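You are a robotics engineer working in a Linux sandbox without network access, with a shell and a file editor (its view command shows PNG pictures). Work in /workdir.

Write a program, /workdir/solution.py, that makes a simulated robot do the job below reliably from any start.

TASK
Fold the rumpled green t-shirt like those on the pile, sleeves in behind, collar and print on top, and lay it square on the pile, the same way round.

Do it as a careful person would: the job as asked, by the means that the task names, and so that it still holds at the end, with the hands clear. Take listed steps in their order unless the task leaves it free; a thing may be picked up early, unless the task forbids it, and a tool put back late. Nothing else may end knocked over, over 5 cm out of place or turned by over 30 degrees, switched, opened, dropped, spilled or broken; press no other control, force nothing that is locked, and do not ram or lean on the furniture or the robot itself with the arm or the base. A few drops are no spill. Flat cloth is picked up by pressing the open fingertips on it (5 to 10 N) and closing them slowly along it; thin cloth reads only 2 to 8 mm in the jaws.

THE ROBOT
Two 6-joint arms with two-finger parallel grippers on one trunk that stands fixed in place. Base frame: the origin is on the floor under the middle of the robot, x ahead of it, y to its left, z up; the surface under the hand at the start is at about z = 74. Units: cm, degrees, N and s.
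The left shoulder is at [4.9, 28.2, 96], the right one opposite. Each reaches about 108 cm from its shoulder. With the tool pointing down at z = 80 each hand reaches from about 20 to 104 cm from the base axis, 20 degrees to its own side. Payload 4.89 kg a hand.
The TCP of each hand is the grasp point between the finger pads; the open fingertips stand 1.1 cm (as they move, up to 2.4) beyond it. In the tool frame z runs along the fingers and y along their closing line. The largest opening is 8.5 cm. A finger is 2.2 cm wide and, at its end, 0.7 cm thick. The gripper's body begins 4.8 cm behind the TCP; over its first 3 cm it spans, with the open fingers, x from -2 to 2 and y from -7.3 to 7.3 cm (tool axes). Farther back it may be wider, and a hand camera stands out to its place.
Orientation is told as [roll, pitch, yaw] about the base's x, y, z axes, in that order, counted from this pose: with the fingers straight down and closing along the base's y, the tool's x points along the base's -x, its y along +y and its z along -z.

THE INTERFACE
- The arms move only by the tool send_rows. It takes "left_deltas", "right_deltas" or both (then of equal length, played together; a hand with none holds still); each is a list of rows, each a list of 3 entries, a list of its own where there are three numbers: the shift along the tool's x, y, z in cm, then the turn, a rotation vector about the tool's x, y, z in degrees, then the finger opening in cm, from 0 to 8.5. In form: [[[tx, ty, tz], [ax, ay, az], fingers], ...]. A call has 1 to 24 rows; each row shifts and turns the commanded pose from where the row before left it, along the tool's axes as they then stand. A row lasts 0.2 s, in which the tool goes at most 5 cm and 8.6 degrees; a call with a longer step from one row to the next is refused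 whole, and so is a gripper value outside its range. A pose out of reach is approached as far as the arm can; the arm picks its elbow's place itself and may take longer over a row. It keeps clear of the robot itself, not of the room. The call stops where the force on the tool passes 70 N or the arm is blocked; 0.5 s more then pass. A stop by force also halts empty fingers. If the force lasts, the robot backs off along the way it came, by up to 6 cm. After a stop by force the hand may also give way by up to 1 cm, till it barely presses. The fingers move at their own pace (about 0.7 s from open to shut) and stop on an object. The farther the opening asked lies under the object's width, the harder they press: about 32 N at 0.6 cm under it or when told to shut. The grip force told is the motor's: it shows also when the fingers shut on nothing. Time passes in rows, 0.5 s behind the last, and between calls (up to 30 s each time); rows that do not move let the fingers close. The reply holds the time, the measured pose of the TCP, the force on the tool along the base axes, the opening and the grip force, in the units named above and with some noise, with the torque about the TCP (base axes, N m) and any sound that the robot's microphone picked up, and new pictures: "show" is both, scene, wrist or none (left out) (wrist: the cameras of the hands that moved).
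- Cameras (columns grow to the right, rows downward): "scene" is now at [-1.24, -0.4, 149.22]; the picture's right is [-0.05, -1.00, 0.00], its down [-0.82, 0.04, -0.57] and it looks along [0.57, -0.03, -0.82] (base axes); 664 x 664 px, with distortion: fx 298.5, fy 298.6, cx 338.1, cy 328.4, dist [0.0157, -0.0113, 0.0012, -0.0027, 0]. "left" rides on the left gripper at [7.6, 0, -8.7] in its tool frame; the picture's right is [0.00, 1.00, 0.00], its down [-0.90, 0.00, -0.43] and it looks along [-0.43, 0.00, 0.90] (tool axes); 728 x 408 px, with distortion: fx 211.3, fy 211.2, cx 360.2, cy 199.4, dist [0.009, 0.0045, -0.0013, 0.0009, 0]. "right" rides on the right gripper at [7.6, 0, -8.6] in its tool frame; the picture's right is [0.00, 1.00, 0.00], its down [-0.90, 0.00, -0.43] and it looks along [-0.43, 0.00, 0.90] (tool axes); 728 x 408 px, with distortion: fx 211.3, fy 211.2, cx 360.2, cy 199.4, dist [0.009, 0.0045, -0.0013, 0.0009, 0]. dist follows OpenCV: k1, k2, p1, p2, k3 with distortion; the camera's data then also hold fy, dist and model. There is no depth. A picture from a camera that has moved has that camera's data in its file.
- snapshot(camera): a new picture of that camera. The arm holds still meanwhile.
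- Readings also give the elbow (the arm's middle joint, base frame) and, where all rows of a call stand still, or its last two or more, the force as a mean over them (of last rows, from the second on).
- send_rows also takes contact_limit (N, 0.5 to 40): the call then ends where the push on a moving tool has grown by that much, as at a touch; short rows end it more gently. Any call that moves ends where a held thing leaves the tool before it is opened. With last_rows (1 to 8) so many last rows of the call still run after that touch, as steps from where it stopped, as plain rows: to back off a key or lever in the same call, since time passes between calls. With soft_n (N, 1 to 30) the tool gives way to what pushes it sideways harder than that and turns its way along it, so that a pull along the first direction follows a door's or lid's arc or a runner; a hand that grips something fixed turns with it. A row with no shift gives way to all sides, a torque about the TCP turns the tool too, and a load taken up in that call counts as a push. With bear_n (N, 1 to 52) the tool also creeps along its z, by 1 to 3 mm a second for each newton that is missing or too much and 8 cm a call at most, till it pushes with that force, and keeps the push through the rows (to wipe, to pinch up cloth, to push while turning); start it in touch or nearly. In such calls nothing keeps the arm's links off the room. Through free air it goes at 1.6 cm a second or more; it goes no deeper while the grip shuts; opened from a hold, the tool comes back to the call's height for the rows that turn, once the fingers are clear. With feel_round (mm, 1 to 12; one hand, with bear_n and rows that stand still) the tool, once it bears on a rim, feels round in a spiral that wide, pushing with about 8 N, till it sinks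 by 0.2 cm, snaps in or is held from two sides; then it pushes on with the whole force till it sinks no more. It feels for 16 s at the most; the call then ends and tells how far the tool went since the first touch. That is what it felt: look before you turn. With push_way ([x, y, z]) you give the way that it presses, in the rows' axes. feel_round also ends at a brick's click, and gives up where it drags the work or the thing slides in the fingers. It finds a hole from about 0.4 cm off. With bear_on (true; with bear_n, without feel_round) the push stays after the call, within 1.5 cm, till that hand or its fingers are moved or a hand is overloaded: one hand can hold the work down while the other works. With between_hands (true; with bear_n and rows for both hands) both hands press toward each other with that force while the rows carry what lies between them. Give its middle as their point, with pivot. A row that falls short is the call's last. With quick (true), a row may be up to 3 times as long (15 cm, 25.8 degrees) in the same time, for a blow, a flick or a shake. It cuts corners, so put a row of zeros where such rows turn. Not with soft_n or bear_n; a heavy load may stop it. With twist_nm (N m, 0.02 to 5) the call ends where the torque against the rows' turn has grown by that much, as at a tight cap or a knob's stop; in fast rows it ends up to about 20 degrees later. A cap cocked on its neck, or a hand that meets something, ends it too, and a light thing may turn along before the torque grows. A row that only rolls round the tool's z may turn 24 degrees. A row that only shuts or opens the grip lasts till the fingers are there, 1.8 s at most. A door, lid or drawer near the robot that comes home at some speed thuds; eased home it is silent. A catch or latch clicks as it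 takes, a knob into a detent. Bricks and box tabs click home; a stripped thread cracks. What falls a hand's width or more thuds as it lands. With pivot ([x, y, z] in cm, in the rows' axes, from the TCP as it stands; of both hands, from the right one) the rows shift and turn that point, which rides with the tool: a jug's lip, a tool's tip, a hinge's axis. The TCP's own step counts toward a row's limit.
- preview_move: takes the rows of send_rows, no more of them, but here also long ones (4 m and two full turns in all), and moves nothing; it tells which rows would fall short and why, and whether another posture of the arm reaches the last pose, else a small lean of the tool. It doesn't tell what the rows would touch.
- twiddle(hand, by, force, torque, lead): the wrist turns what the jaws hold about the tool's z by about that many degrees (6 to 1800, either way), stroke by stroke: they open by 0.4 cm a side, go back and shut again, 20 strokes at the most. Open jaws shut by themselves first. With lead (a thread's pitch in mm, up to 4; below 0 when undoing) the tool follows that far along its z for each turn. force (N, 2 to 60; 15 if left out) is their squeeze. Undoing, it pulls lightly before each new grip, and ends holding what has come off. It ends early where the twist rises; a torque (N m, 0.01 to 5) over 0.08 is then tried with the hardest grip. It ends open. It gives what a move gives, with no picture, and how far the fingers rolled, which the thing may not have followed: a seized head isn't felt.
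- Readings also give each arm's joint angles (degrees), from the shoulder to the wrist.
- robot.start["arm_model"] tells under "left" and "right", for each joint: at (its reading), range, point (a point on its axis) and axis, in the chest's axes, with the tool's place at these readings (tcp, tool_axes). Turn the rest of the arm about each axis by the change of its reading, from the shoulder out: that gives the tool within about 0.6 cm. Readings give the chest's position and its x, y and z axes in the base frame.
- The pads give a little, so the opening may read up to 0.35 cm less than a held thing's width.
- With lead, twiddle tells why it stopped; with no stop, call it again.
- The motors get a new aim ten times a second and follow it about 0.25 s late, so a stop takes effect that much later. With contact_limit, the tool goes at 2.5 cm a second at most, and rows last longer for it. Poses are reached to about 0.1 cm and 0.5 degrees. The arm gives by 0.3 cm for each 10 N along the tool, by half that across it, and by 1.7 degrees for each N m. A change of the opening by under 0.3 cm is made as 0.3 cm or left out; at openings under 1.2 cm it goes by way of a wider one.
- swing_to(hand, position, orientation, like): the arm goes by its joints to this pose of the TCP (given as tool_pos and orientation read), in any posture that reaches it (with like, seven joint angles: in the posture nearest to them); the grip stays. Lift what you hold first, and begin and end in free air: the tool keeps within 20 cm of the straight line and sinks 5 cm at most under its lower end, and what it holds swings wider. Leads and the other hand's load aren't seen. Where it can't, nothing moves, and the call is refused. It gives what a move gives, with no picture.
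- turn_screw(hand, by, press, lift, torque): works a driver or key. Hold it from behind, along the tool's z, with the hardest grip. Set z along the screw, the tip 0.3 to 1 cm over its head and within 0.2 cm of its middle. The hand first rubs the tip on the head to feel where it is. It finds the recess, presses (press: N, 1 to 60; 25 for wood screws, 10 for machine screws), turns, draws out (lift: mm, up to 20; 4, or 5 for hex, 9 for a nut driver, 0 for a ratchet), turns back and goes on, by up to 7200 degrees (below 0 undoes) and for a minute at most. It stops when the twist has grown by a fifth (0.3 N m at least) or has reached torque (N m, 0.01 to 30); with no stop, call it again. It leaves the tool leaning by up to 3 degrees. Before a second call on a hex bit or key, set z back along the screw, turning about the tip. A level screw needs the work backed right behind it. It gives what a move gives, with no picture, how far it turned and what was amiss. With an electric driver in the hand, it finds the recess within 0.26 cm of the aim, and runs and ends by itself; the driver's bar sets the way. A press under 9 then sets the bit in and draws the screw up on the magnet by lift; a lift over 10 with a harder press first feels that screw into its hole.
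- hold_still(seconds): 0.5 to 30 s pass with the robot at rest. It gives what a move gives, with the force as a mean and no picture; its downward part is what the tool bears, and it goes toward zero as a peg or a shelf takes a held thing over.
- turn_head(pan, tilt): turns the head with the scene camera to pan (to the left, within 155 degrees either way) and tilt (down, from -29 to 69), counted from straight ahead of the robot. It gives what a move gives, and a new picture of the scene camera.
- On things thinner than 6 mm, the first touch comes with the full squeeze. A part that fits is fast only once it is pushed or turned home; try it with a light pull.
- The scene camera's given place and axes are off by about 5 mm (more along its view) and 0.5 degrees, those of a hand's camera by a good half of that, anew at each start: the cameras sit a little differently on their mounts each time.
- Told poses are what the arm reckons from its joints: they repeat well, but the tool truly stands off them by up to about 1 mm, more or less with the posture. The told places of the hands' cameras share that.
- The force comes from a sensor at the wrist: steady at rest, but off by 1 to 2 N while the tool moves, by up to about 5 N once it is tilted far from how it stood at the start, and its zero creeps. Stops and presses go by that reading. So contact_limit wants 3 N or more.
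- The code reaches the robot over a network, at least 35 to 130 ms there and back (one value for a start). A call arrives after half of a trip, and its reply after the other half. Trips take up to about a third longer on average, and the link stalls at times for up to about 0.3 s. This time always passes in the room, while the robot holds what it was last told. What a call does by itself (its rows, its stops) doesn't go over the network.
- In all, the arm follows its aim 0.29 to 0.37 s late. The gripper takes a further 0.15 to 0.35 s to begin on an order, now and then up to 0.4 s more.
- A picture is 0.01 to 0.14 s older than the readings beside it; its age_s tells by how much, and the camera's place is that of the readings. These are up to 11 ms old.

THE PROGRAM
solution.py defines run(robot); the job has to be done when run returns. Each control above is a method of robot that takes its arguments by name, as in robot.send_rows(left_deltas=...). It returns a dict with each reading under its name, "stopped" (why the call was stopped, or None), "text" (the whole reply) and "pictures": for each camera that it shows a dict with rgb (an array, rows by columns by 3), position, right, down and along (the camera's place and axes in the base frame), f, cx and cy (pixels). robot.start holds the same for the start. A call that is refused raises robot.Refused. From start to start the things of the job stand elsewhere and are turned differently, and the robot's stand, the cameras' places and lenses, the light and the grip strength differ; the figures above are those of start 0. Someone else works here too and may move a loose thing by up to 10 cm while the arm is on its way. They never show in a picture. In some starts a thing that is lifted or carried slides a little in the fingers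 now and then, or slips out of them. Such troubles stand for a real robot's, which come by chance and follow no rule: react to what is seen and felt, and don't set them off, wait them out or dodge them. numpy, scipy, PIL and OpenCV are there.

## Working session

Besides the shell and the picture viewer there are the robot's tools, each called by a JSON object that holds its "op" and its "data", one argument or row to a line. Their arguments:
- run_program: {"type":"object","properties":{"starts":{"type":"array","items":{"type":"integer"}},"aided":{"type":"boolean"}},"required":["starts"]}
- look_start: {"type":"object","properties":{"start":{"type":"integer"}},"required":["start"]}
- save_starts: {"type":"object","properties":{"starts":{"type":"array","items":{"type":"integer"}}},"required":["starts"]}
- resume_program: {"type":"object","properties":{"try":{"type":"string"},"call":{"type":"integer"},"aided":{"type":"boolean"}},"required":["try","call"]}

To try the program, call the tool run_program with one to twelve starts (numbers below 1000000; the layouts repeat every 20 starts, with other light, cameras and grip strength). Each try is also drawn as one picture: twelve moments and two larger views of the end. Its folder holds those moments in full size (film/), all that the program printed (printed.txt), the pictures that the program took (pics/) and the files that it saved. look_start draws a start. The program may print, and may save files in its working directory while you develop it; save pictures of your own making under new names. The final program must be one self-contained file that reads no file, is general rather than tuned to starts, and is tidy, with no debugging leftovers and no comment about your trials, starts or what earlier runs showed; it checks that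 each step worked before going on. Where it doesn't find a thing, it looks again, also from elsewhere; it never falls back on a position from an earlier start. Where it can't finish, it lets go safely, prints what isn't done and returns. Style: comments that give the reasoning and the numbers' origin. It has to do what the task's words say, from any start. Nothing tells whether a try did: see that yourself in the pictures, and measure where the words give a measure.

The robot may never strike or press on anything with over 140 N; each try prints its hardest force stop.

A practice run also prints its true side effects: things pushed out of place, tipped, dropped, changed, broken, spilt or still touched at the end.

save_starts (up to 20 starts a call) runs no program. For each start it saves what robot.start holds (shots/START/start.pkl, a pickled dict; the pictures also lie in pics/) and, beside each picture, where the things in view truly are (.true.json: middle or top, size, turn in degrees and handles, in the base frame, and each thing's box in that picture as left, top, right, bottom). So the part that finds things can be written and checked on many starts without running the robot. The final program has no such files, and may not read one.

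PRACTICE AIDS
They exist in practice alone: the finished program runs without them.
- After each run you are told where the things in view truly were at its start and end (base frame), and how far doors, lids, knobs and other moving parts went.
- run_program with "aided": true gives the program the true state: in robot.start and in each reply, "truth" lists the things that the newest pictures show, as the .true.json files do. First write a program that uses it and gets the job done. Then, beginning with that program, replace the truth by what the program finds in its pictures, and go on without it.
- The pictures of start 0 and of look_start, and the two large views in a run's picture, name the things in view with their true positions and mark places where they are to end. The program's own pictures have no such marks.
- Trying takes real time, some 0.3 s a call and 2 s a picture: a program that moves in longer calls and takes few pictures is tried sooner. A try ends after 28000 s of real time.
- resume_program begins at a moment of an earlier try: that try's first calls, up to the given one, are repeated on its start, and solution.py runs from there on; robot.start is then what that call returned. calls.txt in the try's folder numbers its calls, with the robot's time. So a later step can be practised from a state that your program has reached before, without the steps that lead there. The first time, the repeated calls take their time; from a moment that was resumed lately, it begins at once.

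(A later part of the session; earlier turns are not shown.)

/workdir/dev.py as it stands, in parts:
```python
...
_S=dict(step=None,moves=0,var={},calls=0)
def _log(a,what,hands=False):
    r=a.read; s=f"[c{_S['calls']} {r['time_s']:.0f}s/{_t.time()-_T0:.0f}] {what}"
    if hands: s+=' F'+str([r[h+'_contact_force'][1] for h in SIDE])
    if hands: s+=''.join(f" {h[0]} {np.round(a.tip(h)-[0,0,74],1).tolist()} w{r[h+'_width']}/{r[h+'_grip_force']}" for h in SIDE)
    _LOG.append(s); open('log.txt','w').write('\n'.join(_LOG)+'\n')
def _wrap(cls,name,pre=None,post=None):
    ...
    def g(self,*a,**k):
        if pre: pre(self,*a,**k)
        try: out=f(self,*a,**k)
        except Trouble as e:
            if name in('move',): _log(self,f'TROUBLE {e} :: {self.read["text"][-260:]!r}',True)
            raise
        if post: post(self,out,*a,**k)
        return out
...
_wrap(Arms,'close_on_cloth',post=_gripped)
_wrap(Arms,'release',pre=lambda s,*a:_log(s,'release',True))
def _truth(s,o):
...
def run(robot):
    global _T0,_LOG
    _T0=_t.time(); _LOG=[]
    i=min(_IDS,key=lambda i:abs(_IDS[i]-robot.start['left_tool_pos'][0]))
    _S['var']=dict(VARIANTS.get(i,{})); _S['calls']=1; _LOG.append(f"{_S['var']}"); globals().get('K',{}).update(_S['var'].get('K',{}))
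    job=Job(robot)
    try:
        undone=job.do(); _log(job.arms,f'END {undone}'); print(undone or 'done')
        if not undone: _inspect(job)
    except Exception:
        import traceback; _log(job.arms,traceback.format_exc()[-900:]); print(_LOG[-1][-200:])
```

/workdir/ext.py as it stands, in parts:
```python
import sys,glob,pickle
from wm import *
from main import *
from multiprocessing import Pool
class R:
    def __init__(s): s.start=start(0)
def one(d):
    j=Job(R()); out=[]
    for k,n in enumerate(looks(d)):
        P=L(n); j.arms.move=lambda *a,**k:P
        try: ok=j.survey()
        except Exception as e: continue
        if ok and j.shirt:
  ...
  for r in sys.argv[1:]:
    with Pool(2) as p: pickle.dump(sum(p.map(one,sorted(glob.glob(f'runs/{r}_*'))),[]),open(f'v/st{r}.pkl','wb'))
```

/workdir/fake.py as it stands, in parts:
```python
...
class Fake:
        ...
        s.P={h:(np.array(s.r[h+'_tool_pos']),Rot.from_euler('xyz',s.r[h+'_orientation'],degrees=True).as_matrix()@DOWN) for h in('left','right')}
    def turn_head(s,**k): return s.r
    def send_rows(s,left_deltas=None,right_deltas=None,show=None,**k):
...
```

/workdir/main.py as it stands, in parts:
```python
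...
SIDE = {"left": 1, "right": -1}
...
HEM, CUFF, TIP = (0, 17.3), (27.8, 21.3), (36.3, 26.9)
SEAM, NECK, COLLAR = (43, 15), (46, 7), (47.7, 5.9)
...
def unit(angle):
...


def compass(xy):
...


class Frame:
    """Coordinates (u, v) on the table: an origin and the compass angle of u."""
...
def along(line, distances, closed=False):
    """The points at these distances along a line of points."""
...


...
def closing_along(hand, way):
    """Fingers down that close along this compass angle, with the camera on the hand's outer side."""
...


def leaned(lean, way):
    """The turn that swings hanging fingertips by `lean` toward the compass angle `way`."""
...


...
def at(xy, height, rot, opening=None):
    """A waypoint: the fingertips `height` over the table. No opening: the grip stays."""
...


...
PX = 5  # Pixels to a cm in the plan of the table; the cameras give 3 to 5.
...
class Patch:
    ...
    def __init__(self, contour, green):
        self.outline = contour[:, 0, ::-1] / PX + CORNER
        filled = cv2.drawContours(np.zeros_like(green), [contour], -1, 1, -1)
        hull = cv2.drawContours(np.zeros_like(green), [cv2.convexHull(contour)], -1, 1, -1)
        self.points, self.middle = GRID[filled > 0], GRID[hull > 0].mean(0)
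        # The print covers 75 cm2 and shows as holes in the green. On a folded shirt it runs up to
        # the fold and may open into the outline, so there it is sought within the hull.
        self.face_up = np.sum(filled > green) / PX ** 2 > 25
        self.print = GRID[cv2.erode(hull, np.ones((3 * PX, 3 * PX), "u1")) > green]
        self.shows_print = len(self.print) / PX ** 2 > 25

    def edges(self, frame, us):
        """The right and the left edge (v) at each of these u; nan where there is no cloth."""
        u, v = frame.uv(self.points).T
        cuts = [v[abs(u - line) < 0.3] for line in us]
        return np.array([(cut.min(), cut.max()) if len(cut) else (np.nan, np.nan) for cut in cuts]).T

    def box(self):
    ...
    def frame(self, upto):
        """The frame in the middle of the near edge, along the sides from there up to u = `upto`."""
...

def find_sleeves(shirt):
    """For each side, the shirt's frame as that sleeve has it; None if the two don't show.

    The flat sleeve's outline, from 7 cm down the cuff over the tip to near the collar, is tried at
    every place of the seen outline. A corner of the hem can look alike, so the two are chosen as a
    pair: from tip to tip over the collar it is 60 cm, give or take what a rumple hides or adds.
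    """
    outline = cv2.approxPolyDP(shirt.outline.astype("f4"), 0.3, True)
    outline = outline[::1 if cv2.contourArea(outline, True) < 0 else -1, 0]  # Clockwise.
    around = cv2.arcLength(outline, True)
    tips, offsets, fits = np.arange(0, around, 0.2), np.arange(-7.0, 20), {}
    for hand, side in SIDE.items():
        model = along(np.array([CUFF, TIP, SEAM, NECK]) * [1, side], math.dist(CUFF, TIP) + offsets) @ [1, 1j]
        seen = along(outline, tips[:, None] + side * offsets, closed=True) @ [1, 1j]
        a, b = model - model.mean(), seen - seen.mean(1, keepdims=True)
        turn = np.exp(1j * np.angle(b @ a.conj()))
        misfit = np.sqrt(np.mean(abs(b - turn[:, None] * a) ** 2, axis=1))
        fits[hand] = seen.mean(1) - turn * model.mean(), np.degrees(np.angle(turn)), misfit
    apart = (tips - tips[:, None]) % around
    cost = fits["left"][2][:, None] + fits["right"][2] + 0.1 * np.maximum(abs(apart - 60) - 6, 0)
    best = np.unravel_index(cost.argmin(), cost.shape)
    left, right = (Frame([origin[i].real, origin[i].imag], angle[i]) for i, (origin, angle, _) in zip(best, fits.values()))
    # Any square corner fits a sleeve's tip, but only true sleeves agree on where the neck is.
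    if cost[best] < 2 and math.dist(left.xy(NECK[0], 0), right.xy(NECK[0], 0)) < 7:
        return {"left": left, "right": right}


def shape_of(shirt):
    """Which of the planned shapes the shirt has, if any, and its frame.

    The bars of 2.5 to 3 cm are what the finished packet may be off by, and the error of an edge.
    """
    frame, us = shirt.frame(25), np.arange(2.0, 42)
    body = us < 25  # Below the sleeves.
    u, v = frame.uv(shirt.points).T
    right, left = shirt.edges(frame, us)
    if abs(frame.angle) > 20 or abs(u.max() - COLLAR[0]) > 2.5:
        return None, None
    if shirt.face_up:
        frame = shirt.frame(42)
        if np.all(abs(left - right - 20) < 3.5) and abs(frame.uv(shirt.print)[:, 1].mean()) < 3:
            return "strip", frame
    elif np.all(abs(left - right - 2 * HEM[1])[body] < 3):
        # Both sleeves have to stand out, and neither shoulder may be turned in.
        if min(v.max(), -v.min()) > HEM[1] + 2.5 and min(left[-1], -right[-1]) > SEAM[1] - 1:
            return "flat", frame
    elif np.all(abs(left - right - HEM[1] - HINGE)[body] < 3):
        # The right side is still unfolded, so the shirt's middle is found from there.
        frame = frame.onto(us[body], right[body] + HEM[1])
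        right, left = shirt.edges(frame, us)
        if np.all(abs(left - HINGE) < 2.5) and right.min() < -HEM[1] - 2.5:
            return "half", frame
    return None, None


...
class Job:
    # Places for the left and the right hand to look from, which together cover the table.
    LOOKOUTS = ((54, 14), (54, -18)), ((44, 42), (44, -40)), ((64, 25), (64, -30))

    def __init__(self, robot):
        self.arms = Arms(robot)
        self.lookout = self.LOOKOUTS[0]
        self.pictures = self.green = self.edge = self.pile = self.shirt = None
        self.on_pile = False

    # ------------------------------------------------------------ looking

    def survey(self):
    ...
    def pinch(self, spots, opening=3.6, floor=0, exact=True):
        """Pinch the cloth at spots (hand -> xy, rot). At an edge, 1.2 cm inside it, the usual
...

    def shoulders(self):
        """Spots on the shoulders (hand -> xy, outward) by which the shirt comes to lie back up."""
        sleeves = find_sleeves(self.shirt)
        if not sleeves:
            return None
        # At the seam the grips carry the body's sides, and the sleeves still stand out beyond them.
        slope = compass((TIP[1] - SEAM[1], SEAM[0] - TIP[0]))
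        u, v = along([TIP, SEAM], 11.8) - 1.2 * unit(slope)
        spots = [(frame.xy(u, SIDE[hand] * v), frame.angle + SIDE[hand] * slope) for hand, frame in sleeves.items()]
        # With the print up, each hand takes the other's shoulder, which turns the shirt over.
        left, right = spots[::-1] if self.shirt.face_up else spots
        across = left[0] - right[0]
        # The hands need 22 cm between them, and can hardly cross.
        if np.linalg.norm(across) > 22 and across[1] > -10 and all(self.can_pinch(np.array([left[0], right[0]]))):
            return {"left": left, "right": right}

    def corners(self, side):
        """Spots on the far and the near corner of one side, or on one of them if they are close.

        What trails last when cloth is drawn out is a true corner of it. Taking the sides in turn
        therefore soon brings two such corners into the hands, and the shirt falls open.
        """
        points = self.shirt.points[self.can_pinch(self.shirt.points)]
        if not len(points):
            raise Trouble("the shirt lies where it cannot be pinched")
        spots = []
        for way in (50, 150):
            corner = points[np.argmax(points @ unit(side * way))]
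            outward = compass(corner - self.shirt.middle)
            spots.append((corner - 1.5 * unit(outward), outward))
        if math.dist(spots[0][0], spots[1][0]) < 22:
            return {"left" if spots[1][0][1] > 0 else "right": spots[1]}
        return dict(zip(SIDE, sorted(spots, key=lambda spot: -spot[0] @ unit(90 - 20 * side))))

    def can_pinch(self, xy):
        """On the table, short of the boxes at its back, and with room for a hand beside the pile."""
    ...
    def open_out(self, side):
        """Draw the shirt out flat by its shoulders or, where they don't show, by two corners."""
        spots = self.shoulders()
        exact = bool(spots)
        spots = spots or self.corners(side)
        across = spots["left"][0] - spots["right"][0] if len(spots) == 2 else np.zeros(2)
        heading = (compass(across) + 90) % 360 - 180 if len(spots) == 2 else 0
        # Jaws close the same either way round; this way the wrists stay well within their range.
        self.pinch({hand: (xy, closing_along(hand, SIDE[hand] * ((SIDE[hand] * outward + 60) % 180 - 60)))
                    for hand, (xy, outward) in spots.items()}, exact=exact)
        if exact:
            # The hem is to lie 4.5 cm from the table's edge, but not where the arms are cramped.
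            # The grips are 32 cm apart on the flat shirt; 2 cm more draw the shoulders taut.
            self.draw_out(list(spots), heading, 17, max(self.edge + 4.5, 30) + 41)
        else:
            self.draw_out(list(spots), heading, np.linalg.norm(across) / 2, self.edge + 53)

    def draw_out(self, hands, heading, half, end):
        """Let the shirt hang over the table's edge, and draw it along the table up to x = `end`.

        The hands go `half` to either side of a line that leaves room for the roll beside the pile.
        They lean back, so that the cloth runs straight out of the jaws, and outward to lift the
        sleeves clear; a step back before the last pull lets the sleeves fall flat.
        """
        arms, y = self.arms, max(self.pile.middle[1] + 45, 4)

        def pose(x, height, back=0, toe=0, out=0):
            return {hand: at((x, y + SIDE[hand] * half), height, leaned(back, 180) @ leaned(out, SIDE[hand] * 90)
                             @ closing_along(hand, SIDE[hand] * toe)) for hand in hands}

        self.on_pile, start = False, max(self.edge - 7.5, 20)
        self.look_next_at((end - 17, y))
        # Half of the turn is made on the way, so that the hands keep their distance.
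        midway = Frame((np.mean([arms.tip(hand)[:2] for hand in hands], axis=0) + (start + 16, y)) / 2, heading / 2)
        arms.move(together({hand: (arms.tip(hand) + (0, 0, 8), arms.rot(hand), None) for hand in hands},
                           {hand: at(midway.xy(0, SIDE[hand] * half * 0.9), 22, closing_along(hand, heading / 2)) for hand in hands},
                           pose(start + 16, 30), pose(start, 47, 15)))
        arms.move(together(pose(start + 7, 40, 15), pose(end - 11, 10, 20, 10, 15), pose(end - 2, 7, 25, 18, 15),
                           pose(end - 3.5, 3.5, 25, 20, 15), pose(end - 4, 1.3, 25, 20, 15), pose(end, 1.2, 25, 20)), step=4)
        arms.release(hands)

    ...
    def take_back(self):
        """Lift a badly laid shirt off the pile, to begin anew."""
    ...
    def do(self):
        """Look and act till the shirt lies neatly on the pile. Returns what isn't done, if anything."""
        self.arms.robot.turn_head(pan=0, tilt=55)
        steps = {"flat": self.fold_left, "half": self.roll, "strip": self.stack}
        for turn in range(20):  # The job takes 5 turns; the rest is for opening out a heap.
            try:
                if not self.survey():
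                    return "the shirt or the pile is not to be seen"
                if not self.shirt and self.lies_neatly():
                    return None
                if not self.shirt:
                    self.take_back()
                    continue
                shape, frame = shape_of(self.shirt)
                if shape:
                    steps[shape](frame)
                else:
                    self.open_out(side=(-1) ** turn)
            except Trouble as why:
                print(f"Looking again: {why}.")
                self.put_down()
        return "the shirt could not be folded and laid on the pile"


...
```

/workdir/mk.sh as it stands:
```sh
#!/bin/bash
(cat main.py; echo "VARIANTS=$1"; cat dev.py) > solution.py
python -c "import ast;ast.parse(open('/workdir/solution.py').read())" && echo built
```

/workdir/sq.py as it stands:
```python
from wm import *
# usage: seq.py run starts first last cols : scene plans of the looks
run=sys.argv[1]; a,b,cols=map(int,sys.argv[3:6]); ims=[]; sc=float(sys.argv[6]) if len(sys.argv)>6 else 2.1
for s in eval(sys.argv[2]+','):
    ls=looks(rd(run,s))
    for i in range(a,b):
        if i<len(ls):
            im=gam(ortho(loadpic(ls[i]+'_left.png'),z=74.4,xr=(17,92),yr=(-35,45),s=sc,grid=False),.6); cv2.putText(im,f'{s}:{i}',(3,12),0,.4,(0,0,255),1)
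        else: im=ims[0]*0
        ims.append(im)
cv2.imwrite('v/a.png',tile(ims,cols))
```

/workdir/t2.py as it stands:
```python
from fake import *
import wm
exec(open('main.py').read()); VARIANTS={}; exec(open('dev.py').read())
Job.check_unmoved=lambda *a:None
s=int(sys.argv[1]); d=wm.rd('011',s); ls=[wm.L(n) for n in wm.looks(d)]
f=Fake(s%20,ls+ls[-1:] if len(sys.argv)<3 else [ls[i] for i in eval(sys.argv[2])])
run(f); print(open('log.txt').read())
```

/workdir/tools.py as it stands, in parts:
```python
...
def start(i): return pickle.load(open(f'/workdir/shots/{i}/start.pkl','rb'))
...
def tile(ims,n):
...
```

```bash
cd /workdir && python - <<'E'
s=open('main.py').read()
def rep(a,b):
    global s
    assert s.count(a)==1,(s.count(a),a); s=s.replace(a,b)

rep('''        self.shows_print = len(self.print) / PX ** 2 > 25
''','''        self.shows_print = len(self.print) / PX ** 2 > 25
        rim = cv2.approxPolyDP(self.outline.astype("f4"), 0.25, True)  # Without the pixels' steps.
        self.rim, self.around = rim[::1 if cv2.contourArea(rim, True) < 0 else -1, 0], cv2.arcLength(rim, True)

    def walk(self, distances):
        """The points this far clockwise round the outline, as complex numbers x + iy."""
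        return along(self.rim, distances, closed=True) @ [1, 1j]
''')
a=s.index('def find_sleeves'); b=s.index('def shape_of')
s=s[:a]+'''def shoulders_by_sleeves(shirt):
    """A spot (xy, outward) by the left and by the right shoulder seam, if both sleeves lie flat.

    The flat sleeve's outline, from 7 cm down the cuff over the tip to near the collar, is tried at
    every place of the seen outline. A corner of the hem can look alike, so the two are chosen as a
    pair: from tip to tip over the collar it is 60 cm, give or take what a rumple hides or adds.
    """
    tips, offsets, fits = np.arange(0, shirt.around, 0.2), np.arange(-7.0, 20), []
    for side in SIDE.values():
        model = along(np.array([CUFF, TIP, SEAM, NECK]) * [1, side], math.dist(CUFF, TIP) + offsets) @ [1, 1j]
        seen = shirt.walk(tips[:, None] + side * offsets)
        a, b = model - model.mean(), seen - seen.mean(1, keepdims=True)
        turn = np.exp(1j * np.angle(b @ a.conj()))
        misfit = np.sqrt(np.mean(abs(b - turn[:, None] * a) ** 2, axis=1))
        fits.append((seen.mean(1) - turn * model.mean(), np.degrees(np.angle(turn)), misfit))
    apart = (tips - tips[:, None]) % shirt.around
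    cost = fits[0][2][:, None] + fits[1][2] + 0.1 * np.maximum(abs(apart - 60) - 6, 0)
    best = np.unravel_index(cost.argmin(), cost.shape)
    frames = [Frame([origin[i].real, origin[i].imag], angle[i]) for i, (origin, angle, _) in zip(best, fits)]
    # Flat sleeves fit to about 0.25 cm each. So does any square corner, but only true sleeves
    # agree on where the neck is.
    if cost[best] > 0.9 or math.dist(*(frame.xy(NECK[0], 0) for frame in frames)) > 7:
        return None
    # 2 cm outside the seam the grips carry the body's sides, and the sleeves stand out beyond them.
    slope = compass((TIP[1] - SEAM[1], SEAM[0] - TIP[0]))
    u, v = along([SEAM, TIP], 1.9) - 1.2 * unit(slope)
    return [(frame.xy(u, side * v), frame.angle + side * slope) for side, frame in zip(SIDE.values(), frames)]


def shoulders_by_collar(shirt):
    """The same spots, found from the collar where the sleeves are rumpled or folded in.

    On the outline the collar is two sharp points, 9 to 15 cm apart, with a sag of about 1 cm
    between them and shoulders that fall away outward. The weakest of these marks decides.
    """
    def over(a, point, b):
        a, point, b = map(shirt.walk, (a, point, b))
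        return ((point - a) * (b - a).conj()).imag / np.maximum(abs(b - a), 0.1)

    middle, half = (grid.ravel() for grid in np.meshgrid(np.arange(0, shirt.around, 0.2), np.arange(4.4, 7.5, 0.2)))
    left, right = middle - half, middle + half
    sag, span = -over(left, middle, right), abs(shirt.walk(left - 7) - shirt.walk(right + 7))
    marks = np.min([over(left - 2, left, left + 2), over(right - 2, right, right + 2), 0.7 * sag, 0.7 * (3.2 - sag),
                    0.4 * (-over(left, left - 7, right) - 0.5), 0.4 * (-over(left, right + 7, right) - 0.5),
                    0.4 * (span - 2 * half - 8)], axis=0)
    if marks.max() < 0.3:
        return None
    spots, runs = [], np.arange(7, 19.5, 0.2)
    for side, collar in zip(SIDE.values(), (left[marks.argmax()], right[marks.argmax()])):
        # It is 13.3 cm from the collar's point to the spot. Where the outline bends sooner, the
        # sleeve is folded in: the grip then stays 6 cm short of it, so that the sleeve can fall free.
        straight = runs - abs(shirt.walk(collar - side * runs) - shirt.walk(collar)) < 1.5
        before, here, after = shirt.walk(collar - side * (runs[straight].max(initial=7) - 6) + np.array([-3, 0, 3]))
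        outward = np.degrees(np.angle(after - before)) + 90
        spots.append(((here.real, here.imag) - 1.2 * unit(outward), outward))
    return spots


'''+s[b:]

a=s.index('    def shoulders(self):'); b=s.index('    def corners(self')
s=s[:a]+'''    def shoulders(self):
        """Spots on the shoulders (hand -> xy, outward) by which the shirt comes to lie back up."""
        spots = shoulders_by_sleeves(self.shirt) or shoulders_by_collar(self.shirt)
        if not spots:
            return None
        # With the print up, each hand takes the other's shoulder, which turns the shirt over.
        left, right = spots[::-1] if self.shirt.face_up else spots
        across = left[0] - right[0]
        # The hands need 20 cm between them, and can hardly cross.
        if np.linalg.norm(across) > 20 and across[1] > -10 and all(self.can_pinch(np.array([left[0], right[0]]))):
            return {"left": left, "right": right}

'''+s[b:]
rep("spots[1][0]) < 22:","spots[1][0]) < 20:")
a=s.index("        # Jaws close the same either way round;"); b=s.index("    def draw_out")
s=s[:a]+'''        grips, half = {}, np.linalg.norm(across) / 2
        for hand, (xy, outward) in spots.items():
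            # Jaws close the same either way round. The way nearer to the pair's heading doesn't
            # twist the cloth as the pair is turned; the wrists' range sets the bounds.
            way = heading + (outward - heading + 90) % 180 - 90
            grips[hand] = xy, closing_along(hand, SIDE[hand] * np.clip(SIDE[hand] * way, -80, 120))
        self.pinch(grips, exact=exact)
        if exact:
            # The grips are 32 cm apart on the flat shirt; 2 cm more draw the shoulders taut.
            # The hem is to lie 4.5 cm from the table's edge, but not where the arms are cramped.
            self.draw_out(list(spots), heading, min(half + 2, 17), max(self.edge + 4.5, 30) + 41)
        else:
            self.draw_out(list(spots), heading, half, self.edge + 53)

'''+s[b:]
rep('''        arms, y = self.arms, max(self.pile.middle[1] + 45, 4)

        def pose(x, height, back=0, toe=0, out=0):
            return {hand: at((x, y + SIDE[hand] * half), height, leaned(back, 180) @ leaned(out, SIDE[hand] * 90)
''','''        arms, y = self.arms, max(self.pile.middle[1] + 45, 4)
        out = np.clip(2.2 * (half - 10), 0, 15)  # Each degree brings a wrist 0.45 cm inward.

        def pose(x, height, back=0, toe=0, out=0):
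            return {hand: at((x, y + SIDE[hand] * half), height, leaned(back, 180) @ leaned(out, SIDE[hand] * 90)
''')
rep('''pose(end - 11, 10, 20, 10, 15), pose(end - 2, 7, 25, 18, 15),
                           pose(end - 3.5, 3.5, 25, 20, 15), pose(end - 4, 1.3, 25, 20, 15), pose''','''pose(end - 11, 10, 20, 10, out), pose(end - 2, 7, 25, 18, out),
                           pose(end - 3.5, 3.5, 25, 20, out), pose(end - 4, 1.3, 25, 20, out), pose''')
rep("midway.xy(0, SIDE[hand] * half * 0.9)","midway.xy(0, SIDE[hand] * max(0.9 * half, 10))")
open('main.py','w').write(s)
E
python ext.py 017 018 016 011
cat > col4.py <<'E'
import pickle,main_v3 as old
from main import *
from wm import start,tile
class R:
    def __init__(s): s.start=start(0)
j=Job(R()); o=old.Job(R()); D=[]; ims=[]
def px(xy): return (int((45-xy[1])*2.4),int((92-xy[0])*2.4))
for r in ('018','016','011','017'):
    for s in pickle.load(open(f'v/st{r}.pkl','rb')):
        j.shirt,j.pile,j.edge=o.shirt,o.pile,o.edge=s['shirt'],s['pile'],s['edge']; sp=j.shoulders()
        if s['name'].endswith(':0'):
            op=o.shoulders(); D.append([max(math.dist(sp[h][0],op[h][0]) for h in SIDE),math.dist(sp['left'][0],sp['right'][0]),sp['left'][1],sp['right'][1],compass(sp['left'][0]-sp['right'][0])-90])
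        elif (r=='017' and s['name'][4:].split(':')[0] in('19','2') and int(s['name'].split(':')[1])>1) or s['name'] in('018_81:1','018_94:1','018_81:2','018_84:2'):
            im=s['im'].copy(); c=shoulders_by_sleeves(s['shirt']); t='S' if c else 'C'; c=c or shoulders_by_collar(s['shirt']) or []
            for xy,a in c: cv2.line(im,px(xy),px(xy+5*unit(a)),(0,0,255) if sp else (255,0,0),1); cv2.circle(im,px(xy),2,(0,0,255) if sp else (255,0,0),-1)
            cv2.putText(im,s['name'][4:]+' '+(t if c else '')+('P' if s['shirt'].face_up else ''),(3,12),0,.42,(0,0,0),1); ims.append(im)
D=np.array(D); print(D.min(0).round(2),D.max(0).round(2)); cv2.imwrite('v/a.png',tile(ims,8))
E
python col4.py
```

```text
[ 3.000e-02  2.991e+01 -4.360e+00 -9.672e+01 -4.546e+01] [  0.24  31.55  40.56 -52.21  -0.75]
```

View /workdir/v/a.png

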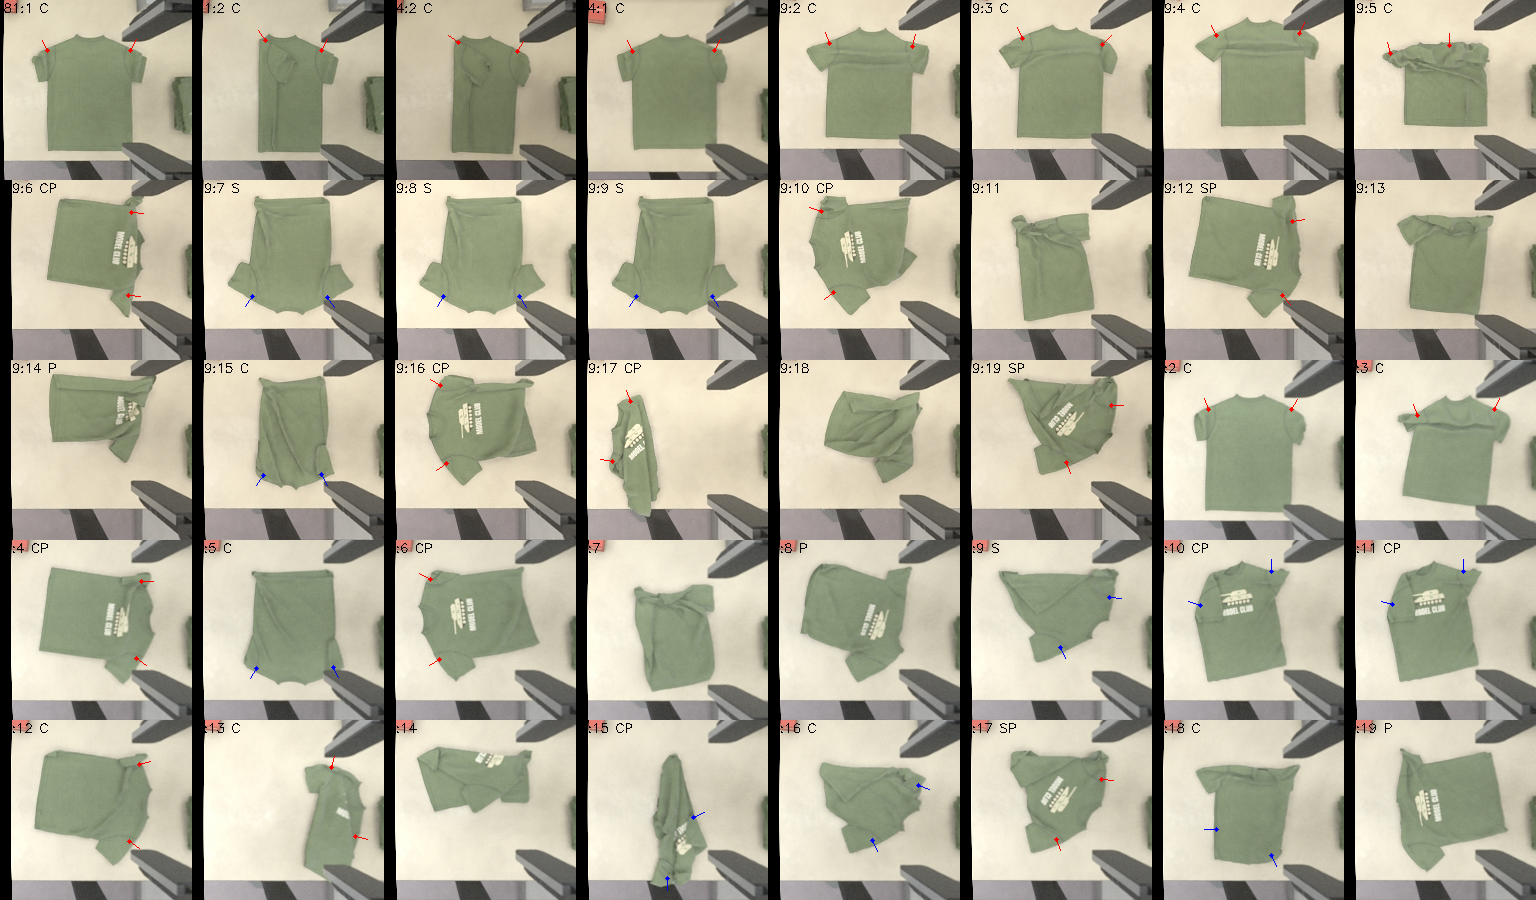

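```bash
cd /workdir && python - <<'E'
s=open('main.py').read()
def rep(a,b):
    global s
    assert s.count(a)==1,(s.count(a),a); s=s.replace(a,b)
rep('''        for turn in range(20):  # The job takes 5 turns; the rest is for opening out a heap.
''','''        for turn in range(self.TURNS + 1):
''')
rep('''                if not self.shirt:
                    self.take_back()
''','''                if turn == self.TURNS:
                    break  # The look has left the hands open and high above the table.
                if not self.shirt:
                    self.take_back()
''')
rep('''((64, 25), (64, -30))
''','''((64, 25), (64, -30))
    TURNS = 20  # The job takes 4 steps; the rest is for opening out a heap.
''')
open('main.py','w').write(s)
s=open('dev.py').read()
rep("    job=Job(robot)\n","    job=Job(robot); Job.TURNS=_S['var'].get('turns',12)\n")
rep("_wrap(Arms,'release',pre=lambda s,*a:_log(s,'release',True))","""def _rel(s,*a):
    _log(s,'release',True)
    if _S['step']=='fold_left' and _S['var'].get('snap'): s.robot.snapshot(camera='scene'); s.robot.snapshot(camera='left'); _S['calls']+=2
_wrap(Arms,'release',pre=_rel)
_neat=Job.lies_neatly
Job.lies_neatly=lambda s:False if _S['var'].pop('back',0) else _neat(s)""")
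rep("""_log(self,f'TROUBLE {e} :: {self.read["text"][-260:]!r}',True)""","""_log(self,f'TROUBLE {e} :: '+' / '.join(l for l in self.read["text"].split('\\n') if 'short' in l or 'stopped' in l)[:400],True)""")
open('dev.py','w').write(s)
E
sed -i 's/    def turn_head(s,\*\*k): return s.r/    def turn_head(s,**k): return s.r\n    snapshot=turn_head/' fake.py
python t2.py 24 > t2.out 2>&1; tail -22 t2.out | cut -c1-150
./mk.sh "{0:dict(slip=('open_out',1,'l',0.9),snap=1),2:dict(slip=('open_out',3,'r',0.4),snap=1),5:dict(slip=('fold_left',1,'l',0.4)),7:dict(slip=('roll',1,'l',0.45),snap=1),10:dict(slip=('roll',1,'r',0.6),snap=1),13:dict(slip=('stack',1,'l',0.9),snap=1,turns=14),14:dict(slip=('stack',2,'lr',0.6),snap=1,turns=14),19:dict(slip=('stack',3,'r',0.3),snap=1,turns=14),3:dict(back=1,snap=1,turns=14)}"
```

```text
94.2                   err 0.0 0.0 elb 117 97 q5 33 90 q6 27 -97 gap 34.9 grip/fing ymin -50.9 w1 low 90 box
94.4                   err 0.0 0.0 elb 112 97 q5 48 90 q6 26 -97 gap 31.0 grip/fing ymin -50.9 w1 low 90 sh
94.6                   err 0.0 0.0 elb 103 97 q5 63 90 q6 27 -97 gap 27.3 grip/fing ymin -50.9 w1 low 90 sh
94.8                   err 0.0 0.0 elb 91 97 q5 77 90 q6 31 -97 gap 23.8 grip/fing ymin -50.9 w1 low 90 sh
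94.10                  err 0.0 0.0 elb 78 97 q5 90 90 q6 35 -97 gap 19.2 w3/w3 ymin -50.9 w1 low 90 sh
{}
[c2 3s/1] OPEN_OUT
[c2 3s/1] shoulders True face_up False area 1237
[c5 10s/1] pinched F[0.0, 0.0] l [70.4, 13.6, 0.9] w0.4/0.0 r [53.4, -12.2, 0.9] w0.4/0.0
[c7 20s/1] release F[0.0, 0.0] l [71.0, 24.9, 1.2] w0.4/0.0 r [71.0, -9.1, 1.2] w0.4/0.0
[c12 26s/2] FOLD_LEFT frame [29.   7.9] 0.5 edges [[-17.7, -17.5, -17.6, -17.6, -22.3, -23.4, -14.4], [17.5, 17.7, 17.6, 17.6, 21.9, 24.3, 15.8]]
[c15 34s/2] pinched F[0.0, 0.0] l [68.0, 31.5, 0.9] w0.4/0.0 r [31.9, 24.2, 0.9] w0.4/0.0
[c16 37s/2] release F[0.0, 0.0] l [68.2, 4.8, 1.8] w0.4/0.0 r [32.0, 12.3, 1.8] w0.4/0.0
[c21 44s/3] ROLL frame [28.7  9. ] -1.3 edges [[-17.4, -17.2, -17.3, -17.3, -21.7, -22.8, -15.6], [9.0, 9.4, 9.3, 9.5, 9.9, 10.4, 10.8]]
[c24 52s/3] pinched F[0.0, 0.0] l [67.9, 17.3, 0.9] w0.4/0.0 r [32.9, 16.8, 0.9] w0.4/0.0
[c25 55s/3] release F[0.0, 0.0] l [67.1, -19.0, 2.3] w0.4/0.0 r [32.0, -19.7, 2.3] w0.4/0.0
[c30 63s/4] STACK frame [ 27.6 -11.8] 0.5 edges [[-10.4, -10.1, -10.1, -10.0, -9.9, -10.1, -10.4], [10.0, 10.1, 10.3, 10.0, 9.9, 10.1, 9.8]]
[c30 63s/4] pile [ 48.2 -37.9] 0.0 [22.8 20.6] print [31.  -0.1]
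[c33 70s/4] pinched F[0.0, 0.0] l [51.6, -6.7, 0.5] w0.4/0.0 r [51.7, -16.4, 0.5] w0.4/0.0
pile shift [0. 0.]
[c41 86s/5] END None

built
```

{"op": "run_program", "data": {
  "starts": [0,2,5,7,10,13,14,19,3],
  "aided": true
}}

```text
start 0: the program ran to its end; ended at 372 s after 126 calls; force stops 0; side effects: none; picture: runs/019_start0/film.png
truly, at the start (base frame, cm): green t-shirt middle [45.2, -1.3, 74.9], its own corners (two of the hem, then the upper outer ends) [[35.3, -8.3, 74.2], [24.3, 10.7, 74.3], [61.2, 21.4, 74.2], [40.1, -21.7, 74.1]], the middle of its top edge [64.1, -7.5, 74.2], 69% lying open; folded green t-shirt middle [43.4, -37.8, 77.1], turned -89.0 degrees; folded green t-shirt middle [44.2, -37.3, 75.0], turned -91.0 degrees; box of collar cards middle [86.4, -20.5, 76.5], turned -87.0 degrees
truly, at the end (base frame, cm): green t-shirt middle [57.4, 6.4, 74.6], its own corners (two of the hem, then the upper outer ends) [[33.8, -12.6, 74.2], [31.1, 21.3, 75.2], [66.5, 31.1, 74.1], [68.4, -10.6, 74.1]], the middle of its top edge [77.3, 8.1, 74.2], 90% lying open
the shirt could not be folded and laid on the pile

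start 2: the program ran to its end; ended at 138 s after 48 calls; force stops 0; side effects: none; picture: runs/019_start2/film.png
truly, at the start (base frame, cm): green t-shirt middle [55.3, -0.3, 74.9], its own corners (two of the hem, then the upper outer ends) [[45.6, -7.6, 74.2], [34.1, 11.1, 74.3], [70.6, 22.9, 74.2], [50.9, -20.8, 74.1]], the middle of its top edge [74.5, -6.0, 74.2], 68% lying open; folded green t-shirt middle [48.4, -42.8, 77.1], turned -89.0 degrees; folded green t-shirt middle [49.2, -42.3, 75.0], turned -91.0 degrees; box of size stickers middle [91.4, 36.5, 75.7], turned -97.0 degrees; box of swing tags middle [91.4, 49.5, 76.2], turned -86.0 degrees; box of collar cards middle [91.4, -25.5, 76.5], turned -87.0 degrees; box of shirt bags middle [91.4, -48.5, 76.0], turned -92.0 degrees
truly, at the end (base frame, cm): green t-shirt middle [48.6, -42.1, 79.4], its own corners (two of the hem, then the upper outer ends) [[60.3, -38.3, 78.8], [60.1, -48.1, 78.9], [54.9, -42.8, 80.4], [53.0, -41.4, 79.0]], the middle of its top edge [60.5, -41.2, 78.4], 28% lying open; folded green t-shirt middle [48.4, -42.8, 77.1], turned -89.0 degrees; folded green t-shirt middle [49.2, -42.3, 75.0], turned -91.0 degrees
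done

start 5: the program ran to its end; ended at 229 s after 77 calls; force stops 0; side effects: none; picture: runs/019_start5/film.png
truly, at the start (base frame, cm): green t-shirt middle [43.0, -4.2, 74.9], its own corners (two of the hem, then the upper outer ends) [[32.8, -10.7, 74.2], [22.8, 8.8, 74.3], [60.1, 17.7, 74.2], [37.1, -24.3, 74.1]], the middle of its top edge [61.7, -11.3, 74.2], 68% lying open; folded green t-shirt middle [43.4, -47.8, 77.1], turned -89.0 degrees; folded green t-shirt middle [44.2, -47.3, 75.0], turned -91.0 degrees
truly, at the end (base frame, cm): green t-shirt middle [43.3, -48.2, 79.3], its own corners (two of the hem, then the upper outer ends) [[54.1, -45.1, 78.8], [53.4, -53.9, 79.7], [50.0, -49.8, 78.8], [49.6, -47.3, 78.7]], the middle of its top edge [55.8, -47.8, 77.9], 30% lying open; folded green t-shirt middle [43.4, -47.8, 77.1], turned -89.0 degrees; folded green t-shirt middle [44.2, -47.3, 75.0], turned -91.0 degrees
done

start 7: the program ran to its end; ended at 409 s after 127 calls; force stops 0; side effects: none; picture: runs/019_start7/film.png
truly, at the start (base frame, cm): green t-shirt middle [52.6, -0.1, 74.9], its own corners (two of the hem, then the upper outer ends) [[42.7, -7.2, 74.2], [31.7, 11.8, 74.3], [68.4, 22.7, 74.2], [47.7, -20.5, 74.1]], the middle of its top edge [71.6, -6.2, 74.2], 68% lying open; folded green t-shirt middle [48.4, -37.8, 77.1], turned -89.0 degrees; folded green t-shirt middle [49.2, -37.3, 75.0], turned -91.0 degrees; box of size stickers middle [91.4, 41.5, 75.7], turned -97.0 degrees; box of collar cards middle [91.4, -20.5, 76.5], turned -87.0 degrees; box of shirt bags middle [91.4, -43.5, 76.0], turned -92.0 degrees
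truly, at the end (base frame, cm): green t-shirt middle [58.1, -10.3, 75.0], its own corners (two of the hem, then the upper outer ends) [[34.1, -11.1, 74.2], [36.1, -17.8, 74.2], [69.3, -7.5, 74.9], [66.8, -15.5, 74.9]], the middle of its top edge [76.9, -6.3, 74.2], 49% lying open; folded green t-shirt middle [48.4, -37.8, 77.1], turned -89.0 degrees; folded green t-shirt middle [49.2, -37.3, 75.0], turned -91.0 degrees
the shirt could not be folded and laid on the pile

start 10: the program ran to its end; ended at 168 s after 62 calls; force stops 0; side effects: none; picture: runs/019_start10/film.png
truly, at the start (base frame, cm): green t-shirt middle [45.1, -6.5, 74.9], its own corners (two of the hem, then the upper outer ends) [[36.2, -14.7, 74.2], [22.9, 2.8, 74.3], [58.1, 18.0, 74.2], [42.7, -27.3, 74.1]], the middle of its top edge [64.7, -10.3, 74.2], 68% lying open; folded green t-shirt middle [43.4, -47.8, 77.1], turned -89.0 degrees; folded green t-shirt middle [44.2, -47.3, 75.0], turned -91.0 degrees; box of size stickers middle [86.4, 31.5, 75.7], turned -97.0 degrees; box of collar cards middle [86.4, -30.5, 76.5], turned -87.0 degrees; box of swing tags middle [86.4, 44.5, 76.2], turned -86.0 degrees
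truly, at the end (base frame, cm): green t-shirt middle [65.2, 1.1, 75.4], its own corners (two of the hem, then the upper outer ends) [[73.9, 24.7, 75.5], [58.5, 14.8, 74.2], [65.8, -15.6, 76.0], [46.7, -1.5, 75.1]], the middle of its top edge [69.5, -18.5, 74.2], 43% lying open
Looking again: a hand fell short of its aim.
Looking again: a hand fell short of its aim.
Looking again: a hand fell short of its aim.
Looking again: a hand fell short of its aim.
Looking again: a hand fell short of its aim.
Looking again: a hand fell short of its aim.
Looking again: a hand fell short of its aim.
Looking again: a hand fell short of its aim.
the shirt could not be folded and laid on the pile

start 13: the program ran to its end; ended at 355 s after 120 calls; force stops 0; side effects: none; picture: runs/019_start13/film.png
truly, at the start (base frame, cm): green t-shirt middle [54.1, 6.4, 74.9], its own corners (two of the hem, then the upper outer ends) [[45.0, -1.7, 74.2], [32.0, 16.0, 74.3], [67.3, 30.8, 74.2], [51.4, -14.4, 74.1]], the middle of its top edge [73.6, 2.4, 74.2], 68% lying open; box of collar cards middle [86.4, -20.5, 76.5], turned -87.0 degrees; folded green t-shirt middle [43.4, -37.8, 77.1], turned -89.0 degrees; folded green t-shirt middle [44.2, -37.3, 75.0], turned -91.0 degrees; box of shirt bags middle [86.4, -43.5, 76.0], turned -92.0 degrees; box of size stickers middle [86.4, 41.5, 75.7], turned -97.0 degrees
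truly, at the end (base frame, cm): green t-shirt middle [43.5, -37.6, 79.3], its own corners (two of the hem, then the upper outer ends) [[53.6, -34.3, 79.0], [54.6, -46.2, 79.3], [49.0, -35.4, 79.3], [50.2, -40.6, 78.6]], the middle of its top edge [55.6, -39.1, 78.1], 29% lying open; folded green t-shirt middle [43.4, -37.8, 77.1], turned -89.0 degrees; folded green t-shirt middle [44.2, -37.3, 75.0], turned -91.0 degrees
Looking again: the left hand holds no cloth.
done

start 14: the program ran to its end; ended at 447 s after 149 calls; force stops 0; side effects: none; picture: runs/019_start14/film.png
truly, at the start (base frame, cm): green t-shirt middle [53.0, -0.4, 74.9], its own corners (two of the hem, then the upper outer ends) [[46.5, -10.7, 74.2], [29.1, 2.6, 74.3], [59.0, 26.7, 74.2], [56.2, -21.1, 74.1]], the middle of its top edge [72.9, 1.1, 74.2], 69% lying open; folded green t-shirt middle [43.4, -42.8, 77.1], turned -89.0 degrees; folded green t-shirt middle [44.2, -42.3, 75.0], turned -91.0 degrees; box of size stickers middle [86.4, 36.5, 75.7], turned -97.0 degrees; box of swing tags middle [86.4, 49.5, 76.2], turned -86.0 degrees; box of collar cards middle [86.4, -25.5, 76.5], turned -87.0 degrees
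truly, at the end (base frame, cm): green t-shirt middle [54.8, 1.2, 74.6], its own corners (two of the hem, then the upper outer ends) [[29.8, -12.0, 74.2], [30.2, 7.4, 75.3], [68.8, 5.2, 77.0], [65.7, -16.8, 74.1]], the middle of its top edge [75.7, 4.8, 74.2], 71% lying open
Looking again: the left hand holds no cloth.
the shirt could not be folded and laid on the pile

start 19: the program ran to its end; ended at 136 s after 49 calls; force stops 0; side effects: none; picture: runs/019_start19/film.png
truly, at the start (base frame, cm): green t-shirt middle [57.3, 1.4, 74.9], its own corners (two of the hem, then the upper outer ends) [[45.6, -1.5, 74.2], [42.2, 20.2, 74.3], [80.4, 16.8, 74.2], [45.3, -15.8, 74.1]], the middle of its top edge [72.8, -11.3, 74.2], 68% lying open; folded green t-shirt middle [53.4, -42.8, 77.1], turned -89.0 degrees; folded green t-shirt middle [54.2, -42.3, 75.0], turned -91.0 degrees; box of size stickers middle [96.4, 36.5, 75.7], turned -97.0 degrees
truly, at the end (base frame, cm): green t-shirt middle [54.9, -40.4, 79.8], its own corners (two of the hem, then the upper outer ends) [[65.2, -36.5, 79.2], [65.5, -45.8, 78.4], [61.6, -42.9, 78.8], [59.2, -38.5, 78.9]], the middle of its top edge [65.5, -37.8, 77.8], 25% lying open; folded green t-shirt middle [53.4, -42.8, 77.1], turned -89.0 degrees; folded green t-shirt middle [54.2, -42.3, 75.0], turned -91.0 degrees
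done

start 3: the program ran to its end; ended at 169 s after 55 calls; force stops 0; side effects: none; picture: runs/019_start3/film.png
truly, at the start (base frame, cm): green t-shirt middle [56.3, 0.7, 74.9], its own corners (two of the hem, then the upper outer ends) [[47.2, -7.4, 74.2], [34.2, 10.4, 74.3], [69.6, 25.0, 74.2], [53.5, -20.1, 74.1]], the middle of its top edge [75.8, -3.4, 74.2], 68% lying open; folded green t-shirt middle [48.4, -42.8, 77.1], turned -89.0 degrees; folded green t-shirt middle [49.2, -42.3, 75.0], turned -91.0 degrees; box of shirt bags middle [91.4, -48.5, 76.0], turned -92.0 degrees; box of collar cards middle [91.4, -25.5, 76.5], turned -87.0 degrees
truly, at the end (base frame, cm): green t-shirt middle [47.8, -42.5, 79.4], its own corners (two of the hem, then the upper outer ends) [[58.7, -39.7, 78.8], [59.7, -49.1, 79.2], [50.0, -41.5, 80.4], [53.7, -41.1, 78.7]], the middle of its top edge [59.8, -42.6, 78.3], 27% lying open; folded green t-shirt middle [48.4, -42.8, 77.1], turned -89.0 degrees; folded green t-shirt middle [49.2, -42.3, 75.0], turned -91.0 degrees
Looking again: the right hand holds no cloth.
done
```

```bash
cd /workdir; python sq.py 019 0,7,14,13,5,10 1 13 12 1.62; for s in 0 7 14 13 5 10; do echo "== $s: $(grep -oE '\] (OPEN_OUT|FOLD_LEFT|ROLL|STACK|shoulders \w+|TROUBLE|INJECT|PUT_DOWN)' runs/019_start$s/log.txt | sed 's/\] //;s/OPEN_OUT//;s/shoulders True/S/;s/shoulders False/corners/' | tr '\n' ' ')"; done; grep TROUBLE runs/019_start10/log.txt | head -2 | cut -c1-600
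```

```text
== 0:  S INJECT  corners  S  S  S  S  S  S  S  corners  S  S 
== 7:  S FOLD_LEFT ROLL INJECT  corners  corners  corners  corners  S  corners  S FOLD_LEFT ROLL 
== 14:  S FOLD_LEFT ROLL STACK INJECT PUT_DOWN  corners  corners  corners  corners  corners  corners  S  corners  S FOLD_LEFT 
== 13:  S FOLD_LEFT ROLL STACK INJECT PUT_DOWN  corners  S  corners  S FOLD_LEFT ROLL STACK 
== 5:  S FOLD_LEFT INJECT  S  S FOLD_LEFT ROLL STACK 
== 10:  S FOLD_LEFT ROLL INJECT  corners  S TROUBLE PUT_DOWN  S TROUBLE PUT_DOWN  S TROUBLE PUT_DOWN  S TROUBLE PUT_DOWN  S TROUBLE PUT_DOWN  S TROUBLE PUT_DOWN  S TROUBLE PUT_DOWN  S TROUBLE PUT_DOWN 
[c45 121s/1353] TROUBLE a hand fell short of its aim :: left hand out of reach, approached as far as the arm can: row 11 (row 11: the arm would meet the other arm; short by 2.6 cm and 4.0 degrees) F[0.6, -0.2] l [68.9, -7.3, 22.3] w3.63/0.0 r [55.4, -9.0, 20.9] w3.61/0.1
[c47 127s/1369] TROUBLE a hand fell short of its aim :: left hand out of reach, approached as far as the arm can: row 11 (row 11: the arm would meet the other arm; short by 2.2 cm and 4.0 degrees) F[0.0, 0.0] l [69.1, -7.5, 22.0] w3.63/0.0 r [55.3, -9.2, 20.9] w3.63/0.1
```

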